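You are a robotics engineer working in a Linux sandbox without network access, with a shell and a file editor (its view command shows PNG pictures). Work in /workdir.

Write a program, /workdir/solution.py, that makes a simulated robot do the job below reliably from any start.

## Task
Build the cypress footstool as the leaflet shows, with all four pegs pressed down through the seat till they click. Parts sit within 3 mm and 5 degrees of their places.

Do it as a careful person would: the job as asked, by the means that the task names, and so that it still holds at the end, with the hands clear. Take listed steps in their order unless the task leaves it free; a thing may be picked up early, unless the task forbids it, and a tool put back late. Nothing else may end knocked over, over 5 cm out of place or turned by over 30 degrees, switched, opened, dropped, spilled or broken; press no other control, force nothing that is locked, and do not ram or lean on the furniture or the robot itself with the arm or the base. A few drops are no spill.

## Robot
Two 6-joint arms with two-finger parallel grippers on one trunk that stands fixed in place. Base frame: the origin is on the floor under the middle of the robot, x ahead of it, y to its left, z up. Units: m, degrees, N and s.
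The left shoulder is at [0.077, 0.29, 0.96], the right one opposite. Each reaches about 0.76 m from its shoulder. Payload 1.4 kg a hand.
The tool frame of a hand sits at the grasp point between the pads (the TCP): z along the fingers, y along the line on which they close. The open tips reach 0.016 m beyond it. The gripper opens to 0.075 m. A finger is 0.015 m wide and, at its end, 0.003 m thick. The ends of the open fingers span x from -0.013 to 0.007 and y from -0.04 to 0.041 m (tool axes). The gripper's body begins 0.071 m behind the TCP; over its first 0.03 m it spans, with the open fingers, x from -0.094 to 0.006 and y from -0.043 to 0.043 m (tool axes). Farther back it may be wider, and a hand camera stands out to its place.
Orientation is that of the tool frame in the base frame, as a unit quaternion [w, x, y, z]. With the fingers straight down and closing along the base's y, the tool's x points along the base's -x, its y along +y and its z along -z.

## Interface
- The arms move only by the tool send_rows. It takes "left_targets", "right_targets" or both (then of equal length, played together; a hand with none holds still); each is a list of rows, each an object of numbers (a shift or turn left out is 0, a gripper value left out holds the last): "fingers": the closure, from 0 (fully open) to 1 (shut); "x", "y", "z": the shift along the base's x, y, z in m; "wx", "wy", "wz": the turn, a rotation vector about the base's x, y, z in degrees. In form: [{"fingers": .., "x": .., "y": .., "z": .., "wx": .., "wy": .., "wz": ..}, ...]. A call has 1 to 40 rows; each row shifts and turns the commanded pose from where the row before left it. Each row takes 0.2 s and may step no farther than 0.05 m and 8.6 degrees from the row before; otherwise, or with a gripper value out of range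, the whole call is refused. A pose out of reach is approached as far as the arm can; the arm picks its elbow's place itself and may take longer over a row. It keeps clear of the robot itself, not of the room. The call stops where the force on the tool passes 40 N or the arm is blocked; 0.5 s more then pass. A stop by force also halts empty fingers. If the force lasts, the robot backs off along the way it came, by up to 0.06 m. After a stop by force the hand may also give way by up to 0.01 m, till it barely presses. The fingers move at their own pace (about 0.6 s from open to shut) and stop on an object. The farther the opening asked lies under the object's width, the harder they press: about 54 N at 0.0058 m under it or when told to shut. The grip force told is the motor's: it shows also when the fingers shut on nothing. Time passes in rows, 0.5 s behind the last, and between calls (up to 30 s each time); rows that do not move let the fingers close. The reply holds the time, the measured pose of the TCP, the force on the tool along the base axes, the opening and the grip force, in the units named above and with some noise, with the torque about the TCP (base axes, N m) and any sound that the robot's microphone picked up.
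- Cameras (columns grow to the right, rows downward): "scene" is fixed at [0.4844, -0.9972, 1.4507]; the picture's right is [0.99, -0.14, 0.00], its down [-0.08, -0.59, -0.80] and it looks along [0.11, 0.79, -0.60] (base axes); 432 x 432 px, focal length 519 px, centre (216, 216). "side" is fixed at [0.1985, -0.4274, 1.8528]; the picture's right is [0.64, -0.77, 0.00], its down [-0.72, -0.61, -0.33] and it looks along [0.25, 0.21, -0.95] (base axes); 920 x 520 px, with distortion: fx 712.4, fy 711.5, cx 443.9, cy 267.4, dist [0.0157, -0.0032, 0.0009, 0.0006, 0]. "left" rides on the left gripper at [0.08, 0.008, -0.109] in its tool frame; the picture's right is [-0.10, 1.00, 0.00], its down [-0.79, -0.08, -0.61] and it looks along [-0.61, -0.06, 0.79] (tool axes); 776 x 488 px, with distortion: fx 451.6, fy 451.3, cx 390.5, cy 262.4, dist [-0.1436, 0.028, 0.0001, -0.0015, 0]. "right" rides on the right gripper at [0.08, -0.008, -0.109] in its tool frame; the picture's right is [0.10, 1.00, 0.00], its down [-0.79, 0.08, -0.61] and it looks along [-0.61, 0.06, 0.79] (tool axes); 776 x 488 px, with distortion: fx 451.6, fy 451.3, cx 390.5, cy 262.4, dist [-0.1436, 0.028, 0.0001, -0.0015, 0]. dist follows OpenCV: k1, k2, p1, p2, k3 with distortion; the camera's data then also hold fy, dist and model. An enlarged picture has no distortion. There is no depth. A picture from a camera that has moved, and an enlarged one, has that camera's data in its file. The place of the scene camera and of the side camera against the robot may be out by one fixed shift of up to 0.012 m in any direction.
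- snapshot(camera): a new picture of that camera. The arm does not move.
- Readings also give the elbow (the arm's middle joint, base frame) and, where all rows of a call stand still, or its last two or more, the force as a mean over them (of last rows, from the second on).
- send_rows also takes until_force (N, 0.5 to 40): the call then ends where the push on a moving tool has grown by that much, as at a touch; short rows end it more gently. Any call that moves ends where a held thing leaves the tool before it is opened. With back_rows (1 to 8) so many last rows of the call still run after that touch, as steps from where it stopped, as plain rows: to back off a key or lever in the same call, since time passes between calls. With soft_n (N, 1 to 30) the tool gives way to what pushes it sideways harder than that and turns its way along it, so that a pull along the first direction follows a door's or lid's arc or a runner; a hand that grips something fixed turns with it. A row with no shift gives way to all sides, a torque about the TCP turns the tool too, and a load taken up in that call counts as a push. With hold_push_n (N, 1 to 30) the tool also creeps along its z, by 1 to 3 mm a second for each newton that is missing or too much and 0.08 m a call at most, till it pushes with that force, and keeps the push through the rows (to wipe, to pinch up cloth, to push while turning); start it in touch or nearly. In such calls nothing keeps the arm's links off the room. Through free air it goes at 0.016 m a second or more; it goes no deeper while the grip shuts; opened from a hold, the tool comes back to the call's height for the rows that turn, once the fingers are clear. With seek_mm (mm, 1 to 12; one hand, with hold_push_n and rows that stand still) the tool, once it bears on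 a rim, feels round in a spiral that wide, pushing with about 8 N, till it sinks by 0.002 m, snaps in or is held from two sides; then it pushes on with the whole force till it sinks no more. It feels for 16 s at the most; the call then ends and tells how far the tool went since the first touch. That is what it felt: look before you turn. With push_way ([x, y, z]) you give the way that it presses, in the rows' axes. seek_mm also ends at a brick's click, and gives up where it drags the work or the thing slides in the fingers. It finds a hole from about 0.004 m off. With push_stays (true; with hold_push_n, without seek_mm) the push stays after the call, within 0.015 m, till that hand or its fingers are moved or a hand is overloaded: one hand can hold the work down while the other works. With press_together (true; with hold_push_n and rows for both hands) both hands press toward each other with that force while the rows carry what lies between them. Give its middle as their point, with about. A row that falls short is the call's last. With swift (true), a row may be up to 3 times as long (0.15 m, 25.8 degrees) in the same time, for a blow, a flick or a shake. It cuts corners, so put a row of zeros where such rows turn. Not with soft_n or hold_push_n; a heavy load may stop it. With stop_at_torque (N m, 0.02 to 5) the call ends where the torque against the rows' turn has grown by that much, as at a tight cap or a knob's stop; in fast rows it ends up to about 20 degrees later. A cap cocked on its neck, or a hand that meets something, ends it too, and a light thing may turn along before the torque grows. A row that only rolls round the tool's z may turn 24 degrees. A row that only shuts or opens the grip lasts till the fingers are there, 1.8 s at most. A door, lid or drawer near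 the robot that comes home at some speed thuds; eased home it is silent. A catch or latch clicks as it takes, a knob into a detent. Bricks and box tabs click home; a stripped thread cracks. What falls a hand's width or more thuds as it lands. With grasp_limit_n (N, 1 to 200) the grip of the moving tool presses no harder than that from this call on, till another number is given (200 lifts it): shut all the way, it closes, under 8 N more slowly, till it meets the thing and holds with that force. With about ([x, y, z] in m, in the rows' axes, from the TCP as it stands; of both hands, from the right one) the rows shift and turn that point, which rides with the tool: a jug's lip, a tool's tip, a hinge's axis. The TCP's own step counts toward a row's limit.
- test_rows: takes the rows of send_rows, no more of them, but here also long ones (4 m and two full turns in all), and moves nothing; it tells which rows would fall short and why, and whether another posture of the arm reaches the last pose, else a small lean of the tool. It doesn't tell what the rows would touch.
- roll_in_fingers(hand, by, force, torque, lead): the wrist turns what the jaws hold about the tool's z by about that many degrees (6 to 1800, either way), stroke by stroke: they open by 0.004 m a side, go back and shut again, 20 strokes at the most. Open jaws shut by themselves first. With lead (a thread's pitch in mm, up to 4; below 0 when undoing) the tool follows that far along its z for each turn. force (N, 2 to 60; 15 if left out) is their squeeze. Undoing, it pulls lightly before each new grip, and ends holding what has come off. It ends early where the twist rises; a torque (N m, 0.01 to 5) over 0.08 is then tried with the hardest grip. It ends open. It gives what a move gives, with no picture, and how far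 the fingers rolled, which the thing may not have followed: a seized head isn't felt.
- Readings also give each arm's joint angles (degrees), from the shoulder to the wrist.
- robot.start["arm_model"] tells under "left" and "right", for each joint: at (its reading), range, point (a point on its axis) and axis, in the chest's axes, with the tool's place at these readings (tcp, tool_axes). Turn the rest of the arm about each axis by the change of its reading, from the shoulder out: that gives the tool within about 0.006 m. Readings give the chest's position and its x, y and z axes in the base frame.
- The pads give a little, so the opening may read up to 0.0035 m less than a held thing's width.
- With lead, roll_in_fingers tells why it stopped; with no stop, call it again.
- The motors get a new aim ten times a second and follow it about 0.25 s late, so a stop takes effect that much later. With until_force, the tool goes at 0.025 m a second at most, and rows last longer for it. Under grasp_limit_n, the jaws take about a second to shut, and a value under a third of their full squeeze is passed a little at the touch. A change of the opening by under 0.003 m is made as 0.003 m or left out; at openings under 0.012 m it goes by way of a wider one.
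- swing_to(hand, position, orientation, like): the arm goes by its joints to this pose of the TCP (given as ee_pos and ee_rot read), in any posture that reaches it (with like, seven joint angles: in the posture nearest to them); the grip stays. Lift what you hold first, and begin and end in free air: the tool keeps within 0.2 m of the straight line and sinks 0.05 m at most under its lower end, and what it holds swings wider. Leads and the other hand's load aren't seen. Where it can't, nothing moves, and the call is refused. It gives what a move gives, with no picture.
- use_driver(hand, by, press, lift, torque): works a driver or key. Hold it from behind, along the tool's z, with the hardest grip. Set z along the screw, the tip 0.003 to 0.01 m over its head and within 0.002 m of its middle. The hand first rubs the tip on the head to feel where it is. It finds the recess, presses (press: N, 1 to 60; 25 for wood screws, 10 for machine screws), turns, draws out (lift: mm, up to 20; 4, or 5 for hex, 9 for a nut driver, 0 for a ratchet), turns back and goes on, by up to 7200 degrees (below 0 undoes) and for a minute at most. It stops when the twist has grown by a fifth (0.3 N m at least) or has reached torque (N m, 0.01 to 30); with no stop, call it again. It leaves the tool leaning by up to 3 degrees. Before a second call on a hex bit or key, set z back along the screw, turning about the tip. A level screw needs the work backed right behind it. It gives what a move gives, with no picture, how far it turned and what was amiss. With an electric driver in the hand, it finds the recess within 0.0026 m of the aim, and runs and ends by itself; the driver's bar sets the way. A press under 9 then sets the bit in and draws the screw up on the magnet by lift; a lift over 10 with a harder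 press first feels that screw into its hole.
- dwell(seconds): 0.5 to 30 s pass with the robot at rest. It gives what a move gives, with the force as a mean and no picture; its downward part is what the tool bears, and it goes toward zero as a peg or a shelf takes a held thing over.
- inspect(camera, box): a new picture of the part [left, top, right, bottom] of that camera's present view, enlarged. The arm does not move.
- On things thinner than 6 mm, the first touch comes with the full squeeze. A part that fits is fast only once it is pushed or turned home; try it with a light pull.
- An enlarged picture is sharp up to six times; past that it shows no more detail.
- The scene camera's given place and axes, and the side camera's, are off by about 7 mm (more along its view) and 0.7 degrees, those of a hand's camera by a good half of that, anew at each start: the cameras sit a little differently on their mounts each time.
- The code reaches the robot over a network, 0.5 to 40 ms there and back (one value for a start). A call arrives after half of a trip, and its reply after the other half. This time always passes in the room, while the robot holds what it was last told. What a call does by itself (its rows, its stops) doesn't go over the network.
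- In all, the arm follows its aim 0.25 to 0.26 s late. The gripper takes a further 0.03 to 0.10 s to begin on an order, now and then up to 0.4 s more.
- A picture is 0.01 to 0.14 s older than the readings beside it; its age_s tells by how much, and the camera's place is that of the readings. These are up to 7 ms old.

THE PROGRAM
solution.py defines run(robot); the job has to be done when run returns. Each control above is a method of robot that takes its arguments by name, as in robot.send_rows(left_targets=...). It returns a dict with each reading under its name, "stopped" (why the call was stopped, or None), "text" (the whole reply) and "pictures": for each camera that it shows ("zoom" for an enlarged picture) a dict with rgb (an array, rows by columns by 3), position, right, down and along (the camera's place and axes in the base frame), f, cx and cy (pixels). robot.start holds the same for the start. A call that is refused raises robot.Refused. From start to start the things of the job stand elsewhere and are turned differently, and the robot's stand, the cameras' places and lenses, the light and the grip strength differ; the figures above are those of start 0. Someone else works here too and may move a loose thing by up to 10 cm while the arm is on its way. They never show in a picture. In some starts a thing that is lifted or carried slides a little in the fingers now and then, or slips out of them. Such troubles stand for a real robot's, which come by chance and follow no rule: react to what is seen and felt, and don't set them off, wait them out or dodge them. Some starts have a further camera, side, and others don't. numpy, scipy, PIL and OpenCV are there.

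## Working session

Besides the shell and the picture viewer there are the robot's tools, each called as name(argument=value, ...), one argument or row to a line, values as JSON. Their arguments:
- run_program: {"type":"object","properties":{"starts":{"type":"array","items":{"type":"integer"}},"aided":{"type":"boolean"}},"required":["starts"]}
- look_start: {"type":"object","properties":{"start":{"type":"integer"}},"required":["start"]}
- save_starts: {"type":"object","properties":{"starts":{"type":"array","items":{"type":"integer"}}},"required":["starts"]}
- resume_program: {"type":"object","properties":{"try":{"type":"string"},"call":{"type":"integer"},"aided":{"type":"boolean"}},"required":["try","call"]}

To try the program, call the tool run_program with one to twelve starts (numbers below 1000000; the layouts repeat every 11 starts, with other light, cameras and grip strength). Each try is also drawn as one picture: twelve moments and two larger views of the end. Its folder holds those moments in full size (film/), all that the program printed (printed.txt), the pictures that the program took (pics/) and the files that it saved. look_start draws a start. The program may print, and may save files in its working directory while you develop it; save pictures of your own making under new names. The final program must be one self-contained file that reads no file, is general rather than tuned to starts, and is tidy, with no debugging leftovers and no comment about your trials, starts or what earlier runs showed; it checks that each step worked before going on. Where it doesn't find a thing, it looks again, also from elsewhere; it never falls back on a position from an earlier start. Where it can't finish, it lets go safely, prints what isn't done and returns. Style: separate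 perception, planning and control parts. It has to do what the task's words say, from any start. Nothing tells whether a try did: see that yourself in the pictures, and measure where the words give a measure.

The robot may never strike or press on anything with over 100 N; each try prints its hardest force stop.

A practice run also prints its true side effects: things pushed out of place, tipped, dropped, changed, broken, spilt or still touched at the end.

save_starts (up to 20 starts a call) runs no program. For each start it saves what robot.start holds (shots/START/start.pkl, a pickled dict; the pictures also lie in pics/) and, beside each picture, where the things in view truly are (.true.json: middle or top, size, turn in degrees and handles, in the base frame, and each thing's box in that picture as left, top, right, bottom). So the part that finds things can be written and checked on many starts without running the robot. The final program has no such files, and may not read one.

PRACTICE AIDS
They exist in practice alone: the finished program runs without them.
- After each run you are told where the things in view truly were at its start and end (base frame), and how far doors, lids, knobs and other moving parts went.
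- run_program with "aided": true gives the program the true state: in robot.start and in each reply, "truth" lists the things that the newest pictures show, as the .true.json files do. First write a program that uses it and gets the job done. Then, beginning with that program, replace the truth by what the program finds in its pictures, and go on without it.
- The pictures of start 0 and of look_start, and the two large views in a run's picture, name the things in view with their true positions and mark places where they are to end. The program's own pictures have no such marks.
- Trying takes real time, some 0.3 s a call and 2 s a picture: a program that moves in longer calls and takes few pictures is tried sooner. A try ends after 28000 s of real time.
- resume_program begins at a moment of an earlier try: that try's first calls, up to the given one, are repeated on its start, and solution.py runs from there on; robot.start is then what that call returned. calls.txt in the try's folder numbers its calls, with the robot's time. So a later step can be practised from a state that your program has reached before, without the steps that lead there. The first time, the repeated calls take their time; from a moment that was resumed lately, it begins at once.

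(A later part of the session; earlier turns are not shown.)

```bash
cd /workdir && cat src/c_arm.py src/d_fit.py
```

```text
# ======================================================================================
# The robot. Joint angles: swing, shoulder, elbow, wrist pitch, wrist yaw, roll; all zero
# with the upper arm upright and forearm and tool pointing ahead.
# ======================================================================================

SIDES = {"left": 1, "right": -1}
SWING_AXIS, SHOULDER_OUT, SHOULDER_HIGH = (0.06, 0.3), 0.02, 0.96
UPPER_ARM, FOREARM, WRIST = 0.264, (0.245, 0.06), 0.074
FLANGE = pose(turn(Y, 90), (0.1663, 0, -0.044))
JOINT_LOW = np.array([-130, -80, -60, -88, -88, -118])
JOINT_HIGH = np.array([130, 110, 85, 88, 88, 118])
JOINT_AXES = (2, 1, 1, 1, 2, 0)
FULL_OPENING, FINGER_REACH = 0.075, 0.016
HAND_CAMERA, CAMERA_LEAN = (0.08, 0, -0.109), 37.6


def turns(axis, radians):
    """Poses that turn about x, y or z (0, 1, 2), for an array of angles."""
    result = np.zeros(np.shape(radians) + (4, 4))
    a, b = (axis + 1) % 3, (axis + 2) % 3
    result[..., axis, axis] = result[..., 3, 3] = 1
    result[..., a, a] = result[..., b, b] = np.cos(radians)
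    result[..., b, a] = np.sin(radians)
    result[..., a, b] = -np.sin(radians)
    return result


def link_poses(hand, joints):
    """The poses of the six links and of the tool."""
    offsets = [(SWING_AXIS[0], SIDES[hand] * SWING_AXIS[1], SHOULDER_HIGH), (SHOULDER_OUT, 0, 0), (0, 0, UPPER_ARM),
               (FOREARM[0], 0, FOREARM[1]), (WRIST, 0, 0), (0, 0, 0)]
    links = [np.eye(4)]
    for k, offset in enumerate(offsets):
        links.append(links[-1] @ shift(*offset) @ turns(JOINT_AXES[k], np.radians(joints[..., k])))
    return links[1:] + [links[-1] @ FLANGE]


def tool_pose(hand, joints):
    return link_poses(hand, joints)[-1]


def solve_joints(hand, tools):
    """The joint angles for tool poses; NaN where they are too far off."""
    wrist = tools[..., :3, :] @ inverse(FLANGE)[:, 3]
    x, y, z = np.moveaxis(wrist - [SWING_AXIS[0], SIDES[hand] * SWING_AXIS[1], SHOULDER_HIGH], -1, 0)
    swing = np.arctan2(y, x)
    cosine, sine = np.cos(swing)[..., None], np.sin(swing)[..., None]
    outward = cosine * tools[..., 0, :3] + sine * tools[..., 1, :3]
    sideways = cosine * tools[..., 1, :3] - sine * tools[..., 0, :3]
    yaw, pitch = np.arcsin(sideways[..., 2].clip(-1, 1)), np.arctan2(-tools[..., 2, 2], outward[..., 2])
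    over = np.sin(pitch)[..., None] * outward + np.cos(pitch)[..., None] * tools[..., 2, :3]
    roll = np.arctan2(over[..., 1], -over[..., 0])
    out, up = np.hypot(x, y) - SHOULDER_OUT - WRIST * np.cos(pitch), z + WRIST * np.sin(pitch)
    forearm = math.hypot(*FOREARM)
    stretch = (out ** 2 + up ** 2 - UPPER_ARM ** 2 - forearm ** 2) / (2 * UPPER_ARM * forearm)
    bend = np.arccos(np.where(np.abs(stretch) <= 1, stretch, np.nan))
    shoulder = np.arctan2(out, up) - np.arctan2(forearm * np.sin(bend), UPPER_ARM + forearm * np.cos(bend))
    elbow = bend - math.atan2(*FOREARM)
    return np.degrees(np.stack([swing, shoulder, elbow, pitch - shoulder - elbow, yaw, roll], -1))


def joint_room(joints):
    """Degrees left to the nearest end of a joint's range."""
    return np.nan_to_num(np.minimum(joints - JOINT_LOW, JOINT_HIGH - joints).min(-1), nan=-90)


def joint_slopes(hand, joints):
    """How the tool shifts and turns per radian of each joint."""
    *links, tool = link_poses(hand, joints)
    axes = np.array([link[:3, k] for link, k in zip(links, JOINT_AXES)])
    return np.hstack([np.cross(axes, [tool[:3, 3] - link[:3, 3] for link in links]), axes]).T


def pointing(facing, lean=0.0, roll=0.0):
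    """A tool rotation: fingers down, camera looking along the heading, fingers leaning that way and to its left."""
    return turn(Z, facing) @ turn(X, roll) @ turn(Y, -lean) @ np.diag([-1.0, 1, -1])


def lump(low_end, high_end):
    """Eight corners from two rectangles (x from, x to, y from, y to, z)."""
    return np.array([[[(end[i], end[j], end[4]) for j in (2, 3)] for i in (0, 1)] for end in (low_end, high_end)], float)


def box_lump(low, high):
    return lump(*[(low[0], high[0], low[1], high[1], z) for z in (low[2], high[2])])


def lump_points(lumps, spacing):
    """Points spread over the skin of some lumps."""
    points = []
    for corners in lumps:
        shares = [np.linspace(0, 1, int(np.linalg.norm(np.diff(corners, axis=k), axis=-1).max() / spacing) + 2) for k in range(3)]
        a, b, c = (grid.ravel() for grid in np.meshgrid(*shares))
        skin = (a % 1 == 0) | (b % 1 == 0) | (c % 1 == 0)
        points.append(np.einsum("in,jn,kn,ijkd->nd", [1 - a, a], [1 - b, b], [1 - c, c], corners)[skin])
    points = np.vstack(points)
    _, kept = np.unique(np.rint(points / spacing), axis=0, return_index=True)
    return np.vstack([points[kept], np.reshape(lumps, (-1, 3))])


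def finger_lumps(opening):
    cuts = [(-0.008, 0.007, 0.003, FINGER_REACH), (-0.029, 0.008, 0.0065, -0.012), (-0.058, 0.008, 0.02, -0.045)]
    ends = [(back, front, opening / 2 - 0.0005, opening / 2 + thick, z) for back, front, thick, z in cuts]
    return [lump(a, b) * [1, side, 1] for a, b in zip(ends, ends[1:]) for side in (-1, 1)]


def palm_lumps(opening):
    """The fingers' roots and slides, and the gripper's body."""
    inner, outer = opening / 2, opening / 2 + 0.023
    root = lump((-0.058, 0.008, inner, outer, -0.045), (-0.096, 0.008, inner, outer, -0.055))
    wide = max(outer, 0.043)
    return [root, root * [1, -1, 1], box_lump((-0.096, -wide, -0.09), (0.008, wide, -0.062))]


MOTOR_LUMPS = [box_lump((-0.074, -0.03, -0.2), (-0.014, 0.03, -0.09))]
CAMERA_LUMPS = [box_lump((-0.014, -0.012, -0.13), (0.08, 0.012, -0.118)), box_lump((0.078, -0.02, -0.14), (0.108, 0.02, -0.107))]
ARM_LUMPS = {1: box_lump((-0.04, -0.05, 0), (0.04, 0.05, 0.3)), 2: box_lump((-0.03, -0.04, 0.01), (0.28, 0.04, 0.1)),
             3: box_lump((-0.03, -0.04, -0.035), (0.105, 0.04, 0.095))}


class Fingers(Shape):
    """The dark outline that a hand's camera sees of its own open fingers."""

    # Each edge: start, end (y counted from the finger's inner face), samples, and the way out of the finger.
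    EDGES = [((8.1, 22.0, -51.3), (7.5, 6.4, -12.3), 12, (0, 10, 0)), ((7.5, 6.4, -12.3), (7.1, 2.1, 13.9), 9, (0, 10, 0)),
             ((4.1, -0.7, 15.3), (-6.9, -0.6, 14.7), 5, (0, 0, 10)), ((-6.8, -1.2, 12.1), (-38.9, 0.6, -24.9), 14, (-10, 0, 8))]

    def __init__(self, opening):
        super().__init__(np.zeros((1, 2, 3)))
        rows = []
        for start, end, count, out in self.EDGES:
            way = np.subtract(end, start)
            rows += [np.array([start + share * way + Y * opening * 500, way, out]) / 1000 * [1, side, 1]
                     for share in np.linspace(0.1, 0.9, count) for side in (-1, 1)]
        self.rows = np.array(rows)

    def outline(self, eye):
        return self.rows[:, 0], unit(self.rows[:, 1]), self.rows[:, 2]


class Arm:
    """One arm's readings, with a running estimate (a Kalman filter) of how far they lie from the truth.

    The errors are a lasting and a passing offset of each joint, in radians, and a shift of the whole arm.
    """

    SPREADS = np.r_[np.radians([2.5] * 6 + [0.5] * 6), 0.008, 0.008, 0.003]
    PASSING = slice(6, 12)
    MEMORY = 80.0  # degrees of joint travel over which the passing offsets are renewed

    def __init__(self, hand, reply):
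        self.hand = hand
        self.errors, self.covariance = np.zeros(15), np.diag(self.SPREADS ** 2)
        self.tool = Frame(np.eye(4))
        self.load = self.in_hand = self.joints = None
        self.read(reply)

    def read(self, reply):
        rotation = Rotation.from_quat(np.roll(reply[self.hand + "_ee_rot"], -1)).as_matrix()
        self.reading = pose(rotation, reply[self.hand + "_ee_pos"])
        self.opening, self.force = reply[self.hand + "_width"], np.array(reply[self.hand + "_contact_force"])
        joints = solve_joints(self.hand, self.reading)
        if np.isnan(joints).any():
            angles, side = np.delete(reply[self.hand + "_joint angles"], 2), SIDES[self.hand]
            joints = (angles - [0, 0, 90, 0, 90, 0]) * [-side, 1, 1, 1, side, -side]
        if self.joints is not None:
            self.forget(np.abs(joints - self.joints).sum())
        self.joints = joints
        self._place()

    def forget(self, travel):
        kept = np.ones(15)
        kept[self.PASSING] = math.exp(-travel / self.MEMORY)
        self.errors = self.errors * kept
        self.covariance = self.covariance * np.outer(kept, kept) + np.diag(self.SPREADS ** 2 * (1 - kept ** 2))

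    @property
    def offsets(self):
        return np.degrees(self.errors[:6] + self.errors[self.PASSING])

    def links(self, joints=None):
        """The true poses of the links and the tool at these joint readings."""
        joints = self.joints if joints is None else joints
        return [shift(*self.errors[12:]) @ link for link in link_poses(self.hand, joints + self.offsets)]

    def solve(self, tools):
        """The joint readings at which the tool truly has these poses."""
        moved = np.array(tools)
        moved[..., :3, 3] -= self.errors[12:]
        return solve_joints(self.hand, moved) - self.offsets

    def _slopes(self):
        slopes = joint_slopes(self.hand, self.joints + self.offsets)
        return np.hstack([slopes, slopes, np.eye(6)[:, :3]])

    def tool_doubt(self):
        """The covariance of the tool's shift and turn along the base axes."""
        slopes = self._slopes()
        return slopes @ self.covariance @ slopes.T + np.diag([2e-4] * 3 + [1e-3] * 3) ** 2

    def learn(self, seen, doubt):
        """Takes in a pose of the tool, with its covariance, that a fit found from this estimate."""
        before = self.tool_doubt()
        gain = self.covariance @ self._slopes().T @ np.linalg.inv(before)
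        for _ in range(3):
            step, spin = difference(self.links()[-1], seen)
            self.errors = self.errors + gain @ np.r_[step, np.radians(spin)]
        self.covariance = self.covariance - gain @ (before - doubt) @ gain.T
        self._place()

    def _place(self):
        self.tool.pose = self.links()[-1]
        if self.load is not None:
            self.load.pose = self.tool.pose @ self.in_hand


# ======================================================================================
# Perception, first part: laying the parts' edges over pictures.
# ======================================================================================

GLARE = 0.2  # pixels by which bright faces usually spread over their edges
FEWEST_SAMPLES = 4


@dataclass
class Tie:
    """What is known beforehand: a frame's pose in a parent (None: the base), and its covariance along the base axes."""

    child: Frame
    expected: np.ndarray
    doubt: np.ndarray
    parent: Frame = None

    @cached_property
    def stiffness(self):
        return np.linalg.cholesky(np.linalg.inv(self.doubt)).T


def spread(metres, degrees, axes=np.eye(4)):
    """A covariance of shift and turn, from the spreads along the axes of a pose."""
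    scaled = np.kron(np.eye(2), axes[:3, :3]) * np.r_[np.broadcast_to(metres, 3), np.radians(np.broadcast_to(degrees, 3))]
    return scaled @ scaled.T


def camera_pose(picture):
    axes = np.array([picture["right"], picture["down"], picture["along"]], float).T
    return pose(Rotation.from_matrix(axes).as_matrix(), picture["position"])


class View:
    """A picture without distortion, from a camera that is mounted on a frame."""

    def __init__(self, picture, frame, mount=None):
        self.frame, self.mount = frame, np.eye(4) if mount is None else mount
        self.f = float(picture["f"])
        self.centre = np.array([picture["cx"], picture["cy"]], float) - 0.5
        rgb = np.ascontiguousarray(picture["rgb"])
        valid = np.ones(rgb.shape[:2], np.uint8)
        if picture.get("dist") is not None:
            rgb, valid = self._undistort(picture, rgb, valid)
        self.rgb = rgb
        self.grey = rgb.astype(np.float32).mean(2)
        self.usable = cv2.erode(valid, np.ones((7, 7), np.uint8), borderValue=0)
        self.glare = GLARE

    def _undistort(self, picture, rgb, valid):
        size, dist = np.array(rgb.shape[1::-1]), np.array(picture["dist"], float)
        lens = np.array([[self.f, 0, self.centre[0]], [0, picture["fy"], self.centre[1]], [0, 0, 1]])
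        border = size // 10 if dist[0] < -0.05 else 0 * size
        self.centre = self.centre + border
        ideal = np.array([[self.f, 0, self.centre[0]], [0, self.f, self.centre[1]], [0, 0, 1]])
        maps = cv2.initUndistortRectifyMap(lens, dist, None, ideal, (size + 2 * border).tolist(), cv2.CV_32FC1)
        return cv2.remap(rgb, *maps, cv2.INTER_CUBIC, borderMode=cv2.BORDER_REPLICATE), cv2.remap(valid, *maps, cv2.INTER_NEAREST)

    @property
    def pose(self):
        return self.frame.pose @ self.mount

    def project(self, points):
        """Pixels and depths of points in the base frame."""
        local = carry(inverse(self.pose), points)
        return local[..., :2] / np.maximum(local[..., 2:], 1e-3) * self.f + self.centre, local[..., 2]

    def rays(self, pixels):
        flat = (np.asarray(pixels, float) - self.centre) / self.f
        return unit(np.concatenate([flat, np.ones_like(flat[..., :1])], -1)) @ self.pose[:3, :3].T

    def on_level(self, pixels, height):
        """Where the rays of these pixels meet a level plane."""
        rays, eye = self.rays(pixels), self.pose[:3, 3]
        return eye + rays * (height - eye[2]) / np.minimum(rays[..., 2:], -1e-3)

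    def shows(self, pixels):
        u, v = np.rint(pixels).clip(-1, 1e4).astype(int).T
        high, wide = self.usable.shape
        return (u >= 0) & (v >= 0) & (u < wide) & (v < high) & (self.usable[v.clip(0, high - 1), u.clip(0, wide - 1)] > 0)

    def cover(self, corners, margin):
        """Rules out the pixels behind a convex lump, widened by margin (m)."""
        local = carry(inverse(self.pose), corners)
        front, back = local[local[:, 2] >= 0.01], local[local[:, 2] < 0.01]
        if len(front) == 0:
            return
        cuts = [a + (b - a) * (a[2] - 0.01) / (a[2] - b[2]) for a in front for b in back]
        local = np.vstack([front] + cuts)
        ring = np.array([(math.cos(a), math.sin(a), 0) for a in np.arange(8) * np.pi / 4]) * margin
        local = (local[:, None] + ring).reshape(-1, 3)
        pixels = (local[:, :2] / local[:, 2:] * self.f + self.centre).clip(-2e4, 2e4)
        cv2.fillConvexPoly(self.usable, cv2.convexHull(np.rint(pixels).astype(np.int32)), 0)

    @cached_property
    def red(self):
        red, green, _ = cv2.split(cv2.GaussianBlur(self.rgb.astype(np.float32), (0, 0), 0.6))
        return np.maximum(400 * (red - green) / (red + green + 25), 0)

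    @cached_property
    def grey_edges(self):
        return self._edge_maps(self.grey + 25)

    @cached_property
    def red_edges(self):
        return self._edge_maps(cv2.GaussianBlur(self.red, (0, 0), 1.2) + 30)

    def _edge_maps(self, image):
        """For 16 directions, how clearly the image rises that way nearby, at a third of its size."""
< truncated lines 326-327 >
...32F, 1, 0) / 8, cv2.Sobel(level, cv2.CV_32F, 0, 1) / 8
        size = np.hypot(du, dv) + 1e-6
        strength = np.clip((size - 0.01) / 0.04, 0, 1) * self.usable
        maps = []
        for angle in np.arange(16) * np.pi / 8:
            agreement = np.clip(((du * math.cos(angle) + dv * math.sin(angle)) / size - 0.85) / 0.1, 0, 1)
            maps.append(cv2.GaussianBlur(cv2.dilate(strength * agreement, np.ones((3, 3))), (0, 0), 1.5)[1::3, 1::3])
        return np.array(maps)


@dataclass
class Sighting:
    """The edge samples of one body that one view should show, and where the picture has them."""

    view: View
    body: Body
    points: np.ndarray
    pixels: np.ndarray
    normals: np.ndarray
    bright_side: np.ndarray
    weights: np.ndarray
    coarseness: float  # pixels within which an edge counts as met
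    found: np.ndarray = None
    rising: np.ndarray = None
    scale: float = 1.0

    def errors(self):
        pixels, _ = self.view.project(carry(self.body.pose, self.points))
        return ((self.found - pixels) * self.normals).sum(1) + self.view.glare * self.glaring

    def hits(self):
        return self.weights[(self.rising != 0) & (np.abs(self.errors()) < self.coarseness)].sum()

    @property
    def glaring(self):
        return self.rising * (self.body.shape.channel == "grey")


def box_crossings(body, eye, points, margin=0.0):
    """Where the lines from the eye (0) through the points (1) enter and leave the body's boxes."""
    back = inverse(body.pose)
    eye, points = carry(back, eye), carry(back, points)
    ways = points - eye
    ways = np.where(np.abs(ways) < 1e-9, 1e-9, ways)[:, None]
    first = (body.shape.boxes[:, 0] - margin - eye) / ways
    second = (body.shape.boxes[:, 1] + margin - eye) / ways
    return np.minimum(first, second).max(2), np.maximum(first, second).min(2)


def may_overlap(eye, *pair):
    ways = [body.middle - eye for body in pair]
    sizes = [math.degrees(math.asin(min(1.0, body.shape.radius / norm(way)))) for body, way in zip(pair, ways)]
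    return angle_between(*ways) < sum(sizes)


def sight(view, body, others=()):
    """Predicts which of a body's edge samples the view shows, and on which side of each the picture is brighter."""
    shape, rotation, eye = body.shape, body.pose[:3, :3], view.pose[:3, 3]
    if isinstance(shape, Board):
        own, tangents, inward = shape.points, shape.tangents, None
    else:
        own, tangents, inward = shape.outline(carry(inverse(body.pose), eye))
    points = carry(body.pose, own)
    pixels, depths = view.project(points)
    index = np.flatnonzero((depths > 0.02) & view.shows(pixels))
    if len(index) < FEWEST_SAMPLES:
        return None
    own, points, pixels = own[index], points[index], pixels[index]
    along = view.project(points + tangents[index] @ rotation.T * 0.001)[0] - pixels
    normals = unit(along[:, ::-1] * [-1, 1])
    if inward is None:
        keep, bright_side, crease = board_faces(view, body, index, points, pixels, normals)
    else:
        bright_side = np.sign(((view.project(points + inward[index] @ rotation.T * 0.1)[0] - pixels) * normals).sum(1))
        keep = crease = np.ones(len(index), bool)
    for other in others:
        if other is not body and may_overlap(eye, body, other):
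            enter, leave = box_crossings(other, eye, points, 0.001)
            crossed = (enter < leave) & (leave > 0)
            keep = keep & ~(crossed & (enter < 1)).any(1)
            bright_side[crossed.any(1) & ~crease] = 0
    if keep.sum() < FEWEST_SAMPLES:
        return None
    weights = np.minimum(1, np.linalg.norm(along, axis=1) * SAMPLE_STEP * 1000 / 6)
    coarseness = max(0.9, shape.fidelity * view.f / np.median(depths[index]))
    return Sighting(view, body, own[keep], pixels[keep], normals[keep], bright_side[keep], weights[keep], coarseness)


def board_faces(view, body, index, points, pixels, normals):
    """Which samples are in plain sight, on which side they have a top face, and which show both their faces."""
    rotation, eye = body.pose[:3, :3], view.pose[:3, 3]
    faces = body.shape.normals[index] @ rotation.T
    across = view.project(points[:, None] + body.shape.across[index] @ rotation.T * 0.1)[0] - pixels[:, None]
    widths = (across * normals[:, None]).sum(2) * 10
    shown = ((faces * (eye - points)[:, None]).sum(2) > 0) & (np.abs(widths) > 0.7)
    enter, leave = box_crossings(body, eye, points)
    buried = (np.minimum(leave, 1) - enter).max(1, initial=0) * np.linalg.norm(points - eye, axis=1) > 0.004
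    keep = shown.any(1) & ~(shown & (np.abs(widths) < 3)).any(1) & ~buried
    return keep, (np.sign(widths) * (shown & (faces[..., 2] > 0.8))).sum(1), shown.all(1)


def sample(image, pixels):
    """Reads an image at a table of pixel places."""
    pixels = pixels.astype(np.float32)
    return cv2.remap(image, pixels[..., 0], pixels[..., 1], cv2.INTER_LINEAR, borderMode=cv2.BORDER_REPLICATE)


def find_edges(sighting, reach):
    """Looks up to reach pixels to both sides of each sample for the picture's edge."""
    step = max(0.5, reach / 12)
    half = int(reach / step) + 4
    offsets = np.arange(-half, half + 1) * step
    normals = sighting.normals
    line = sighting.pixels[:, None] + offsets[:, None] * normals[:, None]
    sideways = (normals[:, ::-1] * [1, -1])[:, None]
    image = getattr(sighting.view, sighting.body.shape.channel)
    profile = sum(sample(image, line + k * sideways) for k in (-1.2, 0, 1.2)) / 3
    taps = [0.25, 0.45, 0.3] if step < 0.8 else [0.7, 0.3, 0.0]
    size = profile.shape[1]
    pairs = [(profile[:, 3 + k:size - 3 + k], profile[:, 3 - k:size - 3 - k]) for k in (1, 2, 3)]
    slope = sum(tap * (ahead - behind) for tap, (ahead, behind) in zip(taps, pairs))
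    side = sighting.bright_side[:, None]
    height = np.where(side == 0, np.abs(slope), side * slope)
    contrast = height[:, 1:-1] / (profile[:, 4:-4] + 40)
    peak = (height[:, 1:-1] >= height[:, :-2]) & (height[:, 1:-1] > height[:, 2:]) & (contrast > 0.035)
    score = np.where(peak, np.minimum(contrast, 0.3) * np.exp(-(offsets[4:-4] / reach) ** 2), 0)
    rows, best = np.arange(len(score)), score.argmax(1)
    left, middle, right = (height[rows, best + k] for k in range(3))
    fine = np.clip(0.5 * (left - right) / np.minimum(left - 2 * middle + right, -1e-6), -0.5, 0.5)
    sighting.found = sighting.pixels + (offsets[4 + best] + fine * step)[:, None] * normals
    sighting.rising = np.sign(slope[rows, best + 1]) * ((score[rows, best] > 0) & sighting.view.shows(sighting.found))
    return sighting


class Fit:
    """Adjusts the tied frames until the bodies' edges lie on those of the views."""

    def __init__(self, views, ties, solids=()):
        self.views, self.ties, self.solids = views, ties, solids
        self.slots = {bond.child: slice(6 * k, 6 * k + 6) for k, bond in enumerate(ties)}
        self.size = 6 * len(ties) + len(views)
        self.sightings = {}
        self.step()

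    def predict(self, views, bodies):
        sightings = [sight(view, body, self.solids) for view in views for body in bodies]
        return [s for s in sightings if s is not None]

    def chosen(self, views=None, bodies=None):
        return [s for s in self.sightings.values() if s.view in (views or self.views) and (bodies is None or s.body in bodies)]

    def drop(self, views, bodies):
        for s in self.chosen(views, bodies):
            del self.sightings[s.view, s.body]

    def refine(self, views, bodies, reaches):
        for reach in reaches:
            self.drop(views, bodies)
            fresh = [find_edges(s, reach * max(1.0, s.coarseness / 1.2)) for s in self.predict(views, bodies)]
            self.sightings.update({(s.view, s.body): s for s in fresh})
            for share in (0.5, 0.25, 0.2):
                for s in fresh:
                    s.scale = max(reach * share, 0.6 * s.coarseness)
                self.step()
        return self

    def align(self, view, bodies, tries=4):
        """Brings these bodies' outline onto the view's edges, searching as far as it may be off."""
        self.drop([view], bodies)
        self.step()
        sightings = self.predict([view], bodies)
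        if not sightings:
            return
        slopes = np.vstack([self._edge_slopes(s) for s in sightings])
        reach = min(80.0, 3 * math.sqrt(np.percentile((slopes @ self.covariance * slopes).sum(1), 90)))
        if reach < 4:
            self.refine([view], bodies, (5, 3))
            return
        start, outcomes = self.state(), []
        for warp in likely_warps(view, sightings, reach + 6, tries) or [np.copy]:
            self.restore(start)
            for s in sightings:
                s.found, s.rising, s.scale = warp(s.pixels), np.ones(len(s.points)), 15.0
                self.sightings[view, s.body] = s
            self.step()
            self.step()
            self.refine([view], bodies, (10, 5, 3) if reach > 12 else (5, 3))
            outcomes.append((self.merit(), self.state()))
            if self.support([view], bodies)[0] > 0.8:
                break
        self.restore(max(outcomes, key=lambda outcome: outcome[0])[1])

    def state(self):
        return [frame.pose for frame in self.slots], [view.glare for view in self.views], dict(self.sightings), self.covariance

    def restore(self, state):
        poses, glares, sightings, self.covariance = state
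        self.sightings = dict(sightings)
        for frame, where in zip(self.slots, poses):
            frame.pose = where
        for view, glare in zip(self.views, glares):
            view.glare = glare

    def support(self, views=None, bodies=None):
        """The share of the expected edge samples that lie on an edge of the picture, and the number expected."""
        sightings = self.chosen(views, bodies)
        expected = sum(s.weights.sum() for s in sightings)
        return sum(s.hits() for s in sightings) / max(expected, 1e-9), expected

    def merit(self):
        share, expected = self.support()
        return expected * share ** 2 - 0.5 * sum(norm(self._tie_terms(bond)[0]) ** 2 for bond in self.ties)

    def doubt(self, frame):
        return self.covariance[self.slots[frame], self.slots[frame]]

    def _tie_terms(self, bond):
        wanted = bond.expected if bond.parent is None else bond.parent.pose @ bond.expected
        step, spin = difference(wanted, bond.child.pose)
        slopes = np.zeros((6, self.size))
        slopes[:, self.slots[bond.child]] = bond.stiffness
        if bond.parent in self.slots:
            slopes[:, self.slots[bond.parent]] = -bond.stiffness @ lever(wanted[:3, 3] - bond.parent.pose[:3, 3])
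        return -bond.stiffness @ np.r_[step, np.radians(spin)], slopes

    def _edge_slopes(self, s):
        view, eye = s.view, s.view.pose
        points = carry(s.body.pose, s.points)
        local = carry(inverse(eye), points)
        depth = np.maximum(local[:, 2:], 0.01)
        way = np.c_[s.normals, -(s.normals * local[:, :2] / depth).sum(1)] @ eye[:3, :3].T * view.f / depth
        slopes = np.zeros((len(points), self.size))
        for frame, sign in ((s.body, 1), (view.frame, -1)):
            if frame in self.slots:
                slopes[:, self.slots[frame]] += sign * np.c_[way, np.cross(points - frame.pose[:3, 3], way)]
        return slopes

    def _edge_terms(self, s):
        slopes, errors = self._edge_slopes(s), s.errors()
        slopes[:, 6 * len(self.ties) + self.views.index(s.view)] = -s.glaring
        trust = np.sqrt(s.weights * np.abs(s.rising)) / (1 + (errors / (1.5 * s.scale)) ** 2) / max(s.scale, 0.7)
        return errors * trust, slopes * trust[:, None]

    def step(self):
        terms = [self._tie_terms(bond) for bond in self.ties] + [self._edge_terms(s) for s in self.sightings.values()]
        glares = np.eye(self.size)[6 * len(self.ties):] / 0.12
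        terms.append((np.array([(GLARE - view.glare) / 0.12 for view in self.views]), glares))
        errors, slopes = np.concatenate([term[0] for term in terms]), np.vstack([term[1] for term in terms])
        self.covariance = np.linalg.inv(slopes.T @ slopes)
        change = self.covariance @ (slopes.T @ errors)
        for frame, slot in self.slots.items():
            step, spin = change[slot][:3], change[slot][3:]
            frame.pose = pose(cv2.Rodrigues(spin)[0] @ frame.pose[:3, :3], frame.pose[:3, 3] + step)
        for view, more in zip(self.views, change[6 * len(self.ties):]):
            view.glare += more


def lever(arm):
    """How a frame's small shift and turn move and turn a point at this arm from its origin."""
    return np.block([[np.eye(3), -skew(arm)], [np.zeros((3, 3)), np.eye(3)]])


def likely_warps(view, sightings, reach, count):
    """The shifts, turns and scalings of the predicted outline that meet the most edges in the picture."""
    sightings = [s for s in sightings if s.body.shape.channel == "grey"] or sightings
    pixels, normals, sides = (np.concatenate([getattr(s, name) for s in sightings]) for name in ("pixels", "normals", "bright_side"))
    chosen = np.unique(np.linspace(0, len(pixels) - 1, 160).astype(int))
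    pixels, normals, sides = pixels[chosen], normals[chosen], sides[chosen]
    span, centre = int(reach / 3) + 1, pixels.mean(0)
    maps = getattr(view, sightings[0].body.shape.channel + "_edges")
    maps = np.pad(maps, ((0, 0), (span, span), (span, span)), constant_values=0.2)
    windows = np.lib.stride_tricks.sliding_window_view(maps, (2 * span + 1, 2 * span + 1), axis=(1, 2))
    nearness = np.add.outer(*[np.linspace(-1, 1, 2 * span + 1) ** 2] * 2)
    share = min(1.0, reach / 40)
    found = []
    for degrees in np.array([0, -2.5, 2.5, -5, 5]) * share:
        for scale in 1 + np.array([0, -0.04, 0.04]) * share:
            matrix = scale * turn(Z, degrees)[:2, :2]
            u, v = np.rint(((pixels - centre) @ matrix.T + centre - 1) / 3).astype(int).T
            u, v = u.clip(0, windows.shape[2] - 1), v.clip(0, windows.shape[1] - 1)
            way = np.rint((np.arctan2(normals[:, 1], normals[:, 0]) + math.radians(degrees)) * 8 / np.pi).astype(int)
            ahead, behind = windows[way % 16, v, u], windows[(way + 8) % 16, v, u]
            score = np.maximum(ahead * (sides >= 0)[:, None, None], behind * (sides <= 0)[:, None, None]).mean(0)
            score = (score - 0.03 * nearness).astype(np.float32)
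            for dv, du in np.argwhere((score == cv2.dilate(score, np.ones((5, 5)))) & (score > 0.6 * score.max())):
                found.append((score[dv, du], matrix, 3.0 * (np.array([du, dv]) - span)))
    best = []
    for _, matrix, offset in sorted(found, key=lambda entry: -entry[0]):
        if len(best) < count and all(norm(offset - other) > 7 for _, other in best):
            best.append((matrix, offset))
    return [lambda p, matrix=matrix, offset=offset: (p - centre) @ matrix.T + centre + offset for matrix, offset in best]
```

```bash
cd /workdir && cat src/e_find.py src/f_world.py
```

```text
# ======================================================================================
# Perception, second part: searching whole pictures.
# ======================================================================================

SEARCH_LOW, SEARCH_HIGH = np.array([0.2, -0.66]), np.array([0.86, 0.66])


class LevelMap:
    """A view laid onto a level plane; rows run along x and columns along y."""

    def __init__(self, view, height, cell=0.002):
        self.cell = cell
        x, y = np.meshgrid(*[np.arange(low, high, cell) for low, high in zip(SEARCH_LOW, SEARCH_HIGH)], indexing="ij")
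        self.pixels, depths = view.project(np.stack([x, y, np.full_like(x, height)], -1))
        self.shown = view.shows(self.pixels.reshape(-1, 2)).reshape(x.shape) & (depths > 0.02)
        self.blur = max(0.3, 0.4 * cell * view.f / np.median(depths[self.shown])) if self.shown.any() else 1.0

    def read(self, image):
        return sample(cv2.GaussianBlur(image, (0, 0), self.blur), self.pixels)

    def places(self, cells):
        return SEARCH_LOW + np.asarray(cells) * self.cell


def top_face_guesses(view, shape, rest, count):
    """Likely poses of a part that rests on the table in a given way, from the outline of its bright upper face."""
    points, faces, across = carry(rest, shape.points), shape.normals @ rest[:3, :3].T, shape.across @ rest[:3, :3].T
    height = points[:, 2].max()
    edge, face = np.nonzero((faces[..., 2] > 0.99) & (points[:, 2:] > height - 0.001))
    points, inward = points[edge, :2], unit(across[edge, face, :2])
    level = LevelMap(view, TABLE + height, 0.003)
    brightness = np.log(level.read(view.grey) + 25)
    slope = cv2.Sobel(brightness, cv2.CV_32F, 0, 1) / 8 + 1j * cv2.Sobel(brightness, cv2.CV_32F, 1, 0) / 8
    slope *= level.shown / np.maximum(np.abs(slope), 0.07)
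    slope = cv2.GaussianBlur(slope.real.copy(), (0, 0), 1.0) + 1j * cv2.GaussianBlur(slope.imag.copy(), (0, 0), 1.0)
    size = [fft.next_fast_len(count + int(shape.radius / level.cell)) for count in slope.shape]
    spectrum = fft.fft2(slope.astype(np.complex64), size)
    best, best_yaw = np.full(slope.shape, -1.0), np.zeros(slope.shape)
    for yaw in range(0, 180 if abs(rest[2, 2]) > 0.9 else 360, 3):
        matrix = turn(Z, yaw)[:2, :2]
        stencil = np.zeros(size, np.complex64)
        np.add.at(stencil, tuple(np.rint(points @ matrix.T / level.cell).astype(int).T), inward @ matrix.T @ [1, 1j] / len(points))
        score = fft.ifft2(spectrum * fft.fft2(stencil).conj()).real[:slope.shape[0], :slope.shape[1]]
        best_yaw[score > best] = yaw
        best = np.maximum(best, score)
    peaks = np.argwhere((best == cv2.dilate(best, np.ones((9, 9)))) & (best > 0.12))
    peaks = sorted(peaks, key=lambda cell: -best[tuple(cell)])[:count]
    return [upright(*level.places(cell), TABLE, best_yaw[tuple(cell)]) @ rest for cell in peaks]


def peg_guesses(view, height=TABLE + PEG_THICK / 2):
    """Poses of the red patches that are about the size of a lying peg."""
    level = LevelMap(view, height, 0.0012)
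    red = level.read(view.red)
    around = cv2.medianBlur(cv2.resize(red, None, fx=0.25, fy=0.25).clip(0, 255).astype(np.uint8), 21)
    excess = (red - cv2.resize(around, red.shape[::-1])) * level.shown
    count, labels, stats, _ = cv2.connectedComponentsWithStats((excess > 32).astype(np.uint8))
    guesses = []
    for label in range(1, count):
        left, top, wide, high, area = stats[label]
        if not 0.00015 < area * level.cell ** 2 < 0.003:
            continue
        window = np.s_[top:top + high, left:left + wide]
        patch = excess[window] * (labels[window] == label)
        strength = np.percentile(patch[patch > 0], 80)
        places = level.places(np.argwhere(patch > 0.55 * strength) + [top, left])
        spreads, axes = np.linalg.eigh(np.cov(places.T))
        thick, long = np.sqrt(12 * spreads.clip(0))
        if strength > 48 and 0.006 < thick < 0.028 and 0.018 < long < 0.058:
            guesses.append(lying_peg(*places.mean(0), heading(axes[:, 1]), height))
    return guesses


@dataclass
class Table:
    """The part of the table top that is known to be there."""

    low: np.ndarray
    high: np.ndarray

    def holds(self, points, margin):
        return ((points[..., :2] > self.low + margin) & (points[..., :2] < self.high - margin)).all((-1, -2))


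def find_table(views, bodies):
    """The table reaches as far as things stand on it, and toward the robot up to the first long step in colour."""
    corners = np.vstack([body.corners for body in bodies])[:, :2]
    low, high = corners.min(0), corners.max(0)
    steps = []
    for view in views:
        level = LevelMap(view, TABLE)
        first, last = np.rint((np.array([low[1], high[1]]) - SEARCH_LOW[1]) / level.cell).astype(int).clip(0)
        colours, shown = np.log(level.read(view.rgb.astype(np.float32)) + 15)[:, first:last], level.shown[:, first:last]
        tints = np.dstack([colours.mean(2), 2 * (colours[..., 0] - colours[..., 2])])
        change = np.linalg.norm(tints[6:] - tints[:-6], axis=2)
        steps.append(np.where(shown[6:] & shown[:-6], change > 0.14, np.nan))
    steps = np.hstack(steps)
    seen = np.isfinite(steps).sum(1)
    is_edge = (np.nansum(steps, 1) > 0.55 * seen) | (seen < 60)
    places = level.places(np.arange(len(steps))[:, None] + 3)[:, 0]
    low[0] = min(low[0], max(places[is_edge & (places < low[0] + 0.004)], default=low[0]))
    return Table(low, high)


def find_leaflet(views, table):
    """A body that fills the room of the white card at the back of the table; None if no card shows."""
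    votes = []
    for view in views:
        level = LevelMap(view, TABLE, 0.005)
        red, _, blue = cv2.split(level.read(view.rgb.astype(np.float32)))
        places = level.places(np.moveaxis(np.indices(red.shape), 0, -1))
        bare = level.shown & table.holds(places[:, :, None, None], 0)
        if bare.sum() > 1000:
            white = (blue > 1.9 * np.median(blue[bare])) & (blue / (red + 1) > 1.35 * np.median(blue[bare] / (red[bare] + 1)))
            white = cv2.morphologyEx((white & level.shown).astype(np.uint8), cv2.MORPH_CLOSE, np.ones((11, 11)))
            votes.append(np.where(level.shown, 2.0 * white - 1, 0))
    card = (sum(votes) > 0) & (places[..., 0] > table.high[0] - 0.12) & (places[..., 1] < table.high[1])
    count, labels, stats, _ = cv2.connectedComponentsWithStats(cv2.morphologyEx(card.astype(np.uint8), cv2.MORPH_OPEN, np.ones((3, 9))))
    if count < 2 or stats[1:, cv2.CC_STAT_AREA].max() < 300:
        return None
    points = places[labels == 1 + stats[1:, cv2.CC_STAT_AREA].argmax()]
    yaw = max(range(-30, 31, 2), key=lambda yaw: ((along := points @ turn(Z, yaw)[:2, 0]) < along.min() + 0.02).sum())
    local = points @ turn(Z, yaw)[:2, :2]
    front = local[:, 0].min() - 0.004
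    sides = local[local[:, 0] < front + 0.04, 1]
    boxes = [[(front + 0.035 * k, sides.min() - 0.01, 0), (front + 0.25, sides.max() + 0.01, 0.06 * (k + 1))] for k in range(4)]
    return Body(Shape(boxes), upright(0, 0, TABLE, yaw))
# ======================================================================================
# Perception, third part: keeping track of where everything is.
# ======================================================================================

KIT = {SEAT: 1, LEG: 2, BLOCK: 1, RAIL: 1, PEG: 4}
FALLEN = {LEG: [pose(turn(Y, 90)), pose(turn(X, 90))], RAIL: [pose(turn(X, 90))], SEAT: [], BLOCK: []}
FRESH, RELEASED, SURVEYED, SETTLED = 0.008, 0.003, 0.0015, 0.0004  # how far off a body's place may be
SEEN = 0.55  # the support from which a body counts as seen


class Camera:
    """A camera that rides on an arm, or stands fixed if arm is None."""

    def __init__(self, name, picture, arm=None):
        self.name, self.arm = name, arm
        self.size = np.array(picture["rgb"].shape[1::-1])
        self.f, self.centre = picture["f"], np.array([picture["cx"], picture["cy"]])
        self.bulge = picture["dist"][:2] if picture.get("dist") is not None else (0, 0)
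        if arm is None:
            self.frame, self.mount, self.doubt = Frame(camera_pose(picture)), np.eye(4), spread(0.008, 0.6)
        else:
            self.frame, self.mount = arm.tool, inverse(arm.reading) @ camera_pose(picture)

    @property
    def pose(self):
        return self.frame.pose @ self.mount

    def calibrate(self, pictures):
        """Finds where a hand's camera truly sits, from its view of the open fingers."""
        mount, fingers = Frame(self.mount), Body(Fingers(self.arm.opening), np.eye(4))
        views = [View(picture, mount) for picture in pictures]
        fit = Fit(views, [Tie(mount, self.mount, spread(0.003, 0.3))])
        for view in views:
            fit.align(view, [fingers])
        if fit.support()[0] > SEEN:
            self.mount = mount.pose

    def box_around(self, points):
        """The part of the picture that holds these points; None if most of them lie outside it."""
        local = carry(inverse(self.pose), points)
        flat = local[:, :2] / np.maximum(local[:, 2:], 1e-3)
        square = np.minimum((flat ** 2).sum(1, keepdims=True), 2)
        pixels = flat * (1 + self.bulge[0] * square + self.bulge[1] * square ** 2) * self.f + self.centre
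        if ((pixels > 0) & (pixels < self.size)).all(1).mean() < 0.5:
            return None
        low, high = pixels.min(0).clip(0), np.minimum(pixels.max(0), self.size)
        half = self.size / 2 * np.clip(((high - low + 12) / self.size).max(), 1 / 6, 1)
        middle = ((low + high) / 2).clip(half, self.size - half)
        return np.rint(np.r_[middle - half, middle + half]).astype(int).tolist()


class Eyes:
    """Takes pictures, and fits the bodies, the tools and the cameras to them."""

    def __init__(self, robot, arms):
        self.robot, self.arms = robot, arms
        pictures = robot.start["pictures"]
        self.fixed = [Camera(name, pictures[name]) for name in ("side", "scene") if name in pictures]
        self.on_hand = {arm: Camera(arm.hand, pictures[arm.hand], arm) for arm in arms}
        self.bodies, self.doubts = [], {}
        self.table = self.leaflet = None

    def all(self, shape):
        return [body for body in self.bodies if body.shape is shape]

    def picture(self, camera):
        return self.robot.snapshot(camera=camera.name)["pictures"][camera.name]

    def view(self, camera, picture=None):
        view = View(picture or self.picture(camera), camera.frame, camera.mount)
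        view.camera = camera
        for arm in self.arms:
            *links, tool = arm.links()
            lumps = finger_lumps(arm.opening) + palm_lumps(arm.opening)
            margin = 0.0015
            if arm is not camera.arm:
                margin += 2 * math.sqrt(np.trace(arm.tool_doubt()[:3, :3]) / 3)
                lumps += MOTOR_LUMPS + CAMERA_LUMPS
                for link, corners in ARM_LUMPS.items():
                    view.cover(carry(links[link], corners.reshape(-1, 3)), 0.014)
            for corners in lumps:
                view.cover(carry(tool, corners.reshape(-1, 3)), min(margin, 0.012))
        return view

    def close_views(self, cameras, points):
        """Enlarged views of some points, from those of the cameras that have them in their picture."""
        boxes = [(camera, camera.box_around(points)) for camera in cameras]
        return [self.view(camera, self.robot.inspect(camera=camera.name, box=box)["pictures"]["zoom"]) for camera, box in boxes if box]

    def _body_tie(self, body):
        metres = self.doubts[body]
        for arm in self.arms:
            if arm.load is body:
                return Tie(body, arm.in_hand, spread((metres, 0.0003, metres), (0.7, 1000 * metres, 0.7), arm.tool.pose), arm.tool)
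        degrees = metres * 50 / body.shape.radius
        if not body.on_table:
            return Tie(body, body.pose, spread(metres, degrees))
        tilt = 0.3 if body.shape is PEG else 0.05
        return Tie(body, levelled(body.shape, body.pose), spread((metres, metres, 0.0001), (tilt, tilt, degrees)))

    def track(self, views, focus=()):
        """Fits all that these views show; gives, for each such body, its support and the number of samples behind it."""
        loads = [arm.load for arm in self.arms if arm.load is not None]
        arms = [arm for arm in self.arms if arm.load is not None or any(view.camera.arm is arm for view in views)]
        cameras = [camera for camera in self.fixed if any(view.camera is camera for view in views)]
        bodies = [body for body in self.bodies if body in loads or any(sight(view, body) for view in views)]
        before = {body: body.pose for body in bodies}
        ties = [Tie(arm.tool, arm.tool.pose, arm.tool_doubt()) for arm in arms] + [self._body_tie(body) for body in bodies]
        ties += [Tie(camera.frame, camera.frame.pose, camera.doubt + (not loads) * spread(0.0003, 0.02)) for camera in cameras]
        fit = Fit(views, ties, self.bodies)
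        tallies = {body: np.zeros(2) for body in bodies}
        for view in views:
            for body, (share, expected) in self._align(fit, view, bodies, loads, focus).items():
                tallies[body] += (share * expected, expected)
        for arm in arms:
            if arm.load is not None:
                arm.in_hand = inverse(arm.tool.pose) @ arm.load.pose
            arm.learn(arm.tool.pose, fit.doubt(arm.tool))
        for camera in cameras:
            camera.doubt = fit.doubt(camera.frame)
        for body in set(bodies) - set(loads):
            if fit.chosen(None, [body]):
                self.doubts[body] = np.clip(0.5 * self.doubts[body], SETTLED, SURVEYED)
            else:
                body.pose = before[body]
        return {body: (hits / expected, expected) for body, (hits, expected) in tallies.items() if expected > 0}

    @staticmethod
    def _align(fit, view, bodies, loads, focus):
        """Lays the bodies on one view, and keeps in the fit those that it bears out."""
        resting = [body for body in bodies if body not in loads]
        own_load = view.camera.arm is not None and view.camera.arm.load is not None
        supports = {}
        for group in (loads, resting) if own_load else (resting, loads):
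            if not group:
                continue
            fit.align(view, group)
            for body in group:
                if body in focus and len(group) > 1 and fit.support([view], [body])[0] < 0.7:
                    fit.align(view, [body])
            supports.update({body: fit.support([view], [body]) for body in group})
            poor = [body for body in group if supports[body][0] < 0.45 and fit.chosen([view], [body])]
            if poor:
                fit.drop([view], poor)
                fit.step()
                fit.step()
        return supports

    def take_stock(self, views):
        """Checks the known bodies against views of the whole table, and searches these for the others."""
        self._weed(views)
        for shapes, fallen in (([SEAT, LEG, BLOCK, RAIL], False), ([PEG], False), (list(KIT), False), ([LEG, RAIL], True)):
            count = len(self.bodies)
            for k, view in enumerate(views):
                wanted = [shape for shape in shapes if shape in self.missing()]
                if wanted and self.bodies and self.table is None and PEG not in shapes:
                    self.track([view])
                for shape in wanted:
                    self._search(shape, view, views[:k + 1] if self.table is None and PEG not in shapes else views, fallen)
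            if len(self.bodies) > count:
                self._weed(views)
        if self.table is None and self.bodies:
            self.track(views)
            self.table = find_table(views, self.bodies)
            self.leaflet = find_leaflet(views, self.table)

    def missing(self):
        return [shape for shape, count in KIT.items() for _ in range(count - len(self.all(shape)))]

    def _weed(self, views):
        """Forgets the bodies that are not where the views should show them."""
        for body, (share, expected) in (self.track(views, self.bodies) if self.bodies else {}).items():
            if share < 0.45 and expected > 8:
                self.bodies.remove(body)

    def _search(self, shape, view, witnesses, fallen):
        if shape is PEG:
            guesses = peg_guesses(view)
        else:
            rests = [shift(z=-TABLE) @ levelled(shape, rest) for rest in (FALLEN[shape] if fallen else [np.eye(4)])]
            guesses = [guess for rest in rests for guess in top_face_guesses(view, shape, rest, KIT[shape] + 2)]
        found = []
        for guess in guesses:
            body = Body(shape, guess)
            if not self._is_taken(body):
                slack = (0.004, 0.5) if len(witnesses) == 1 else (0.001, 0.2)
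                doubt = spread((0.005, 0.005, slack[0]), (slack[1], slack[1], 0.3 / shape.radius))
                fit = Fit(witnesses, [Tie(body, guess, doubt)], self.bodies)
                share, expected = fit.refine([view], [body], (4, 3)).refine(witnesses, [body], (4, 2.5)).support()
                found.append(((share - 0.5) * math.sqrt(expected), body))
        for score, body in sorted(found, key=lambda entry: -entry[0]):
            if score > (0.4 if shape is PEG else 0.8) and shape in self.missing() and not self._is_taken(body):
                self.bodies.append(body)
                self.doubts[body] = FRESH

    def _is_taken(self, body):
        """Whether a body would stand partly inside one that is known."""
        inner = body.shape.middle + (body.shape.corners - body.shape.middle) * np.linspace(0, 0.7, 5)[:, None, None]
        points = carry(body.pose, inner.reshape(-1, 3))
        for other in self.bodies + [self.leaflet] * (self.leaflet is not None):
            local = carry(inverse(other.pose), points)
            if ((local > other.shape.low) & (local < other.shape.high)).all(1).any():
                return True
        return False
```

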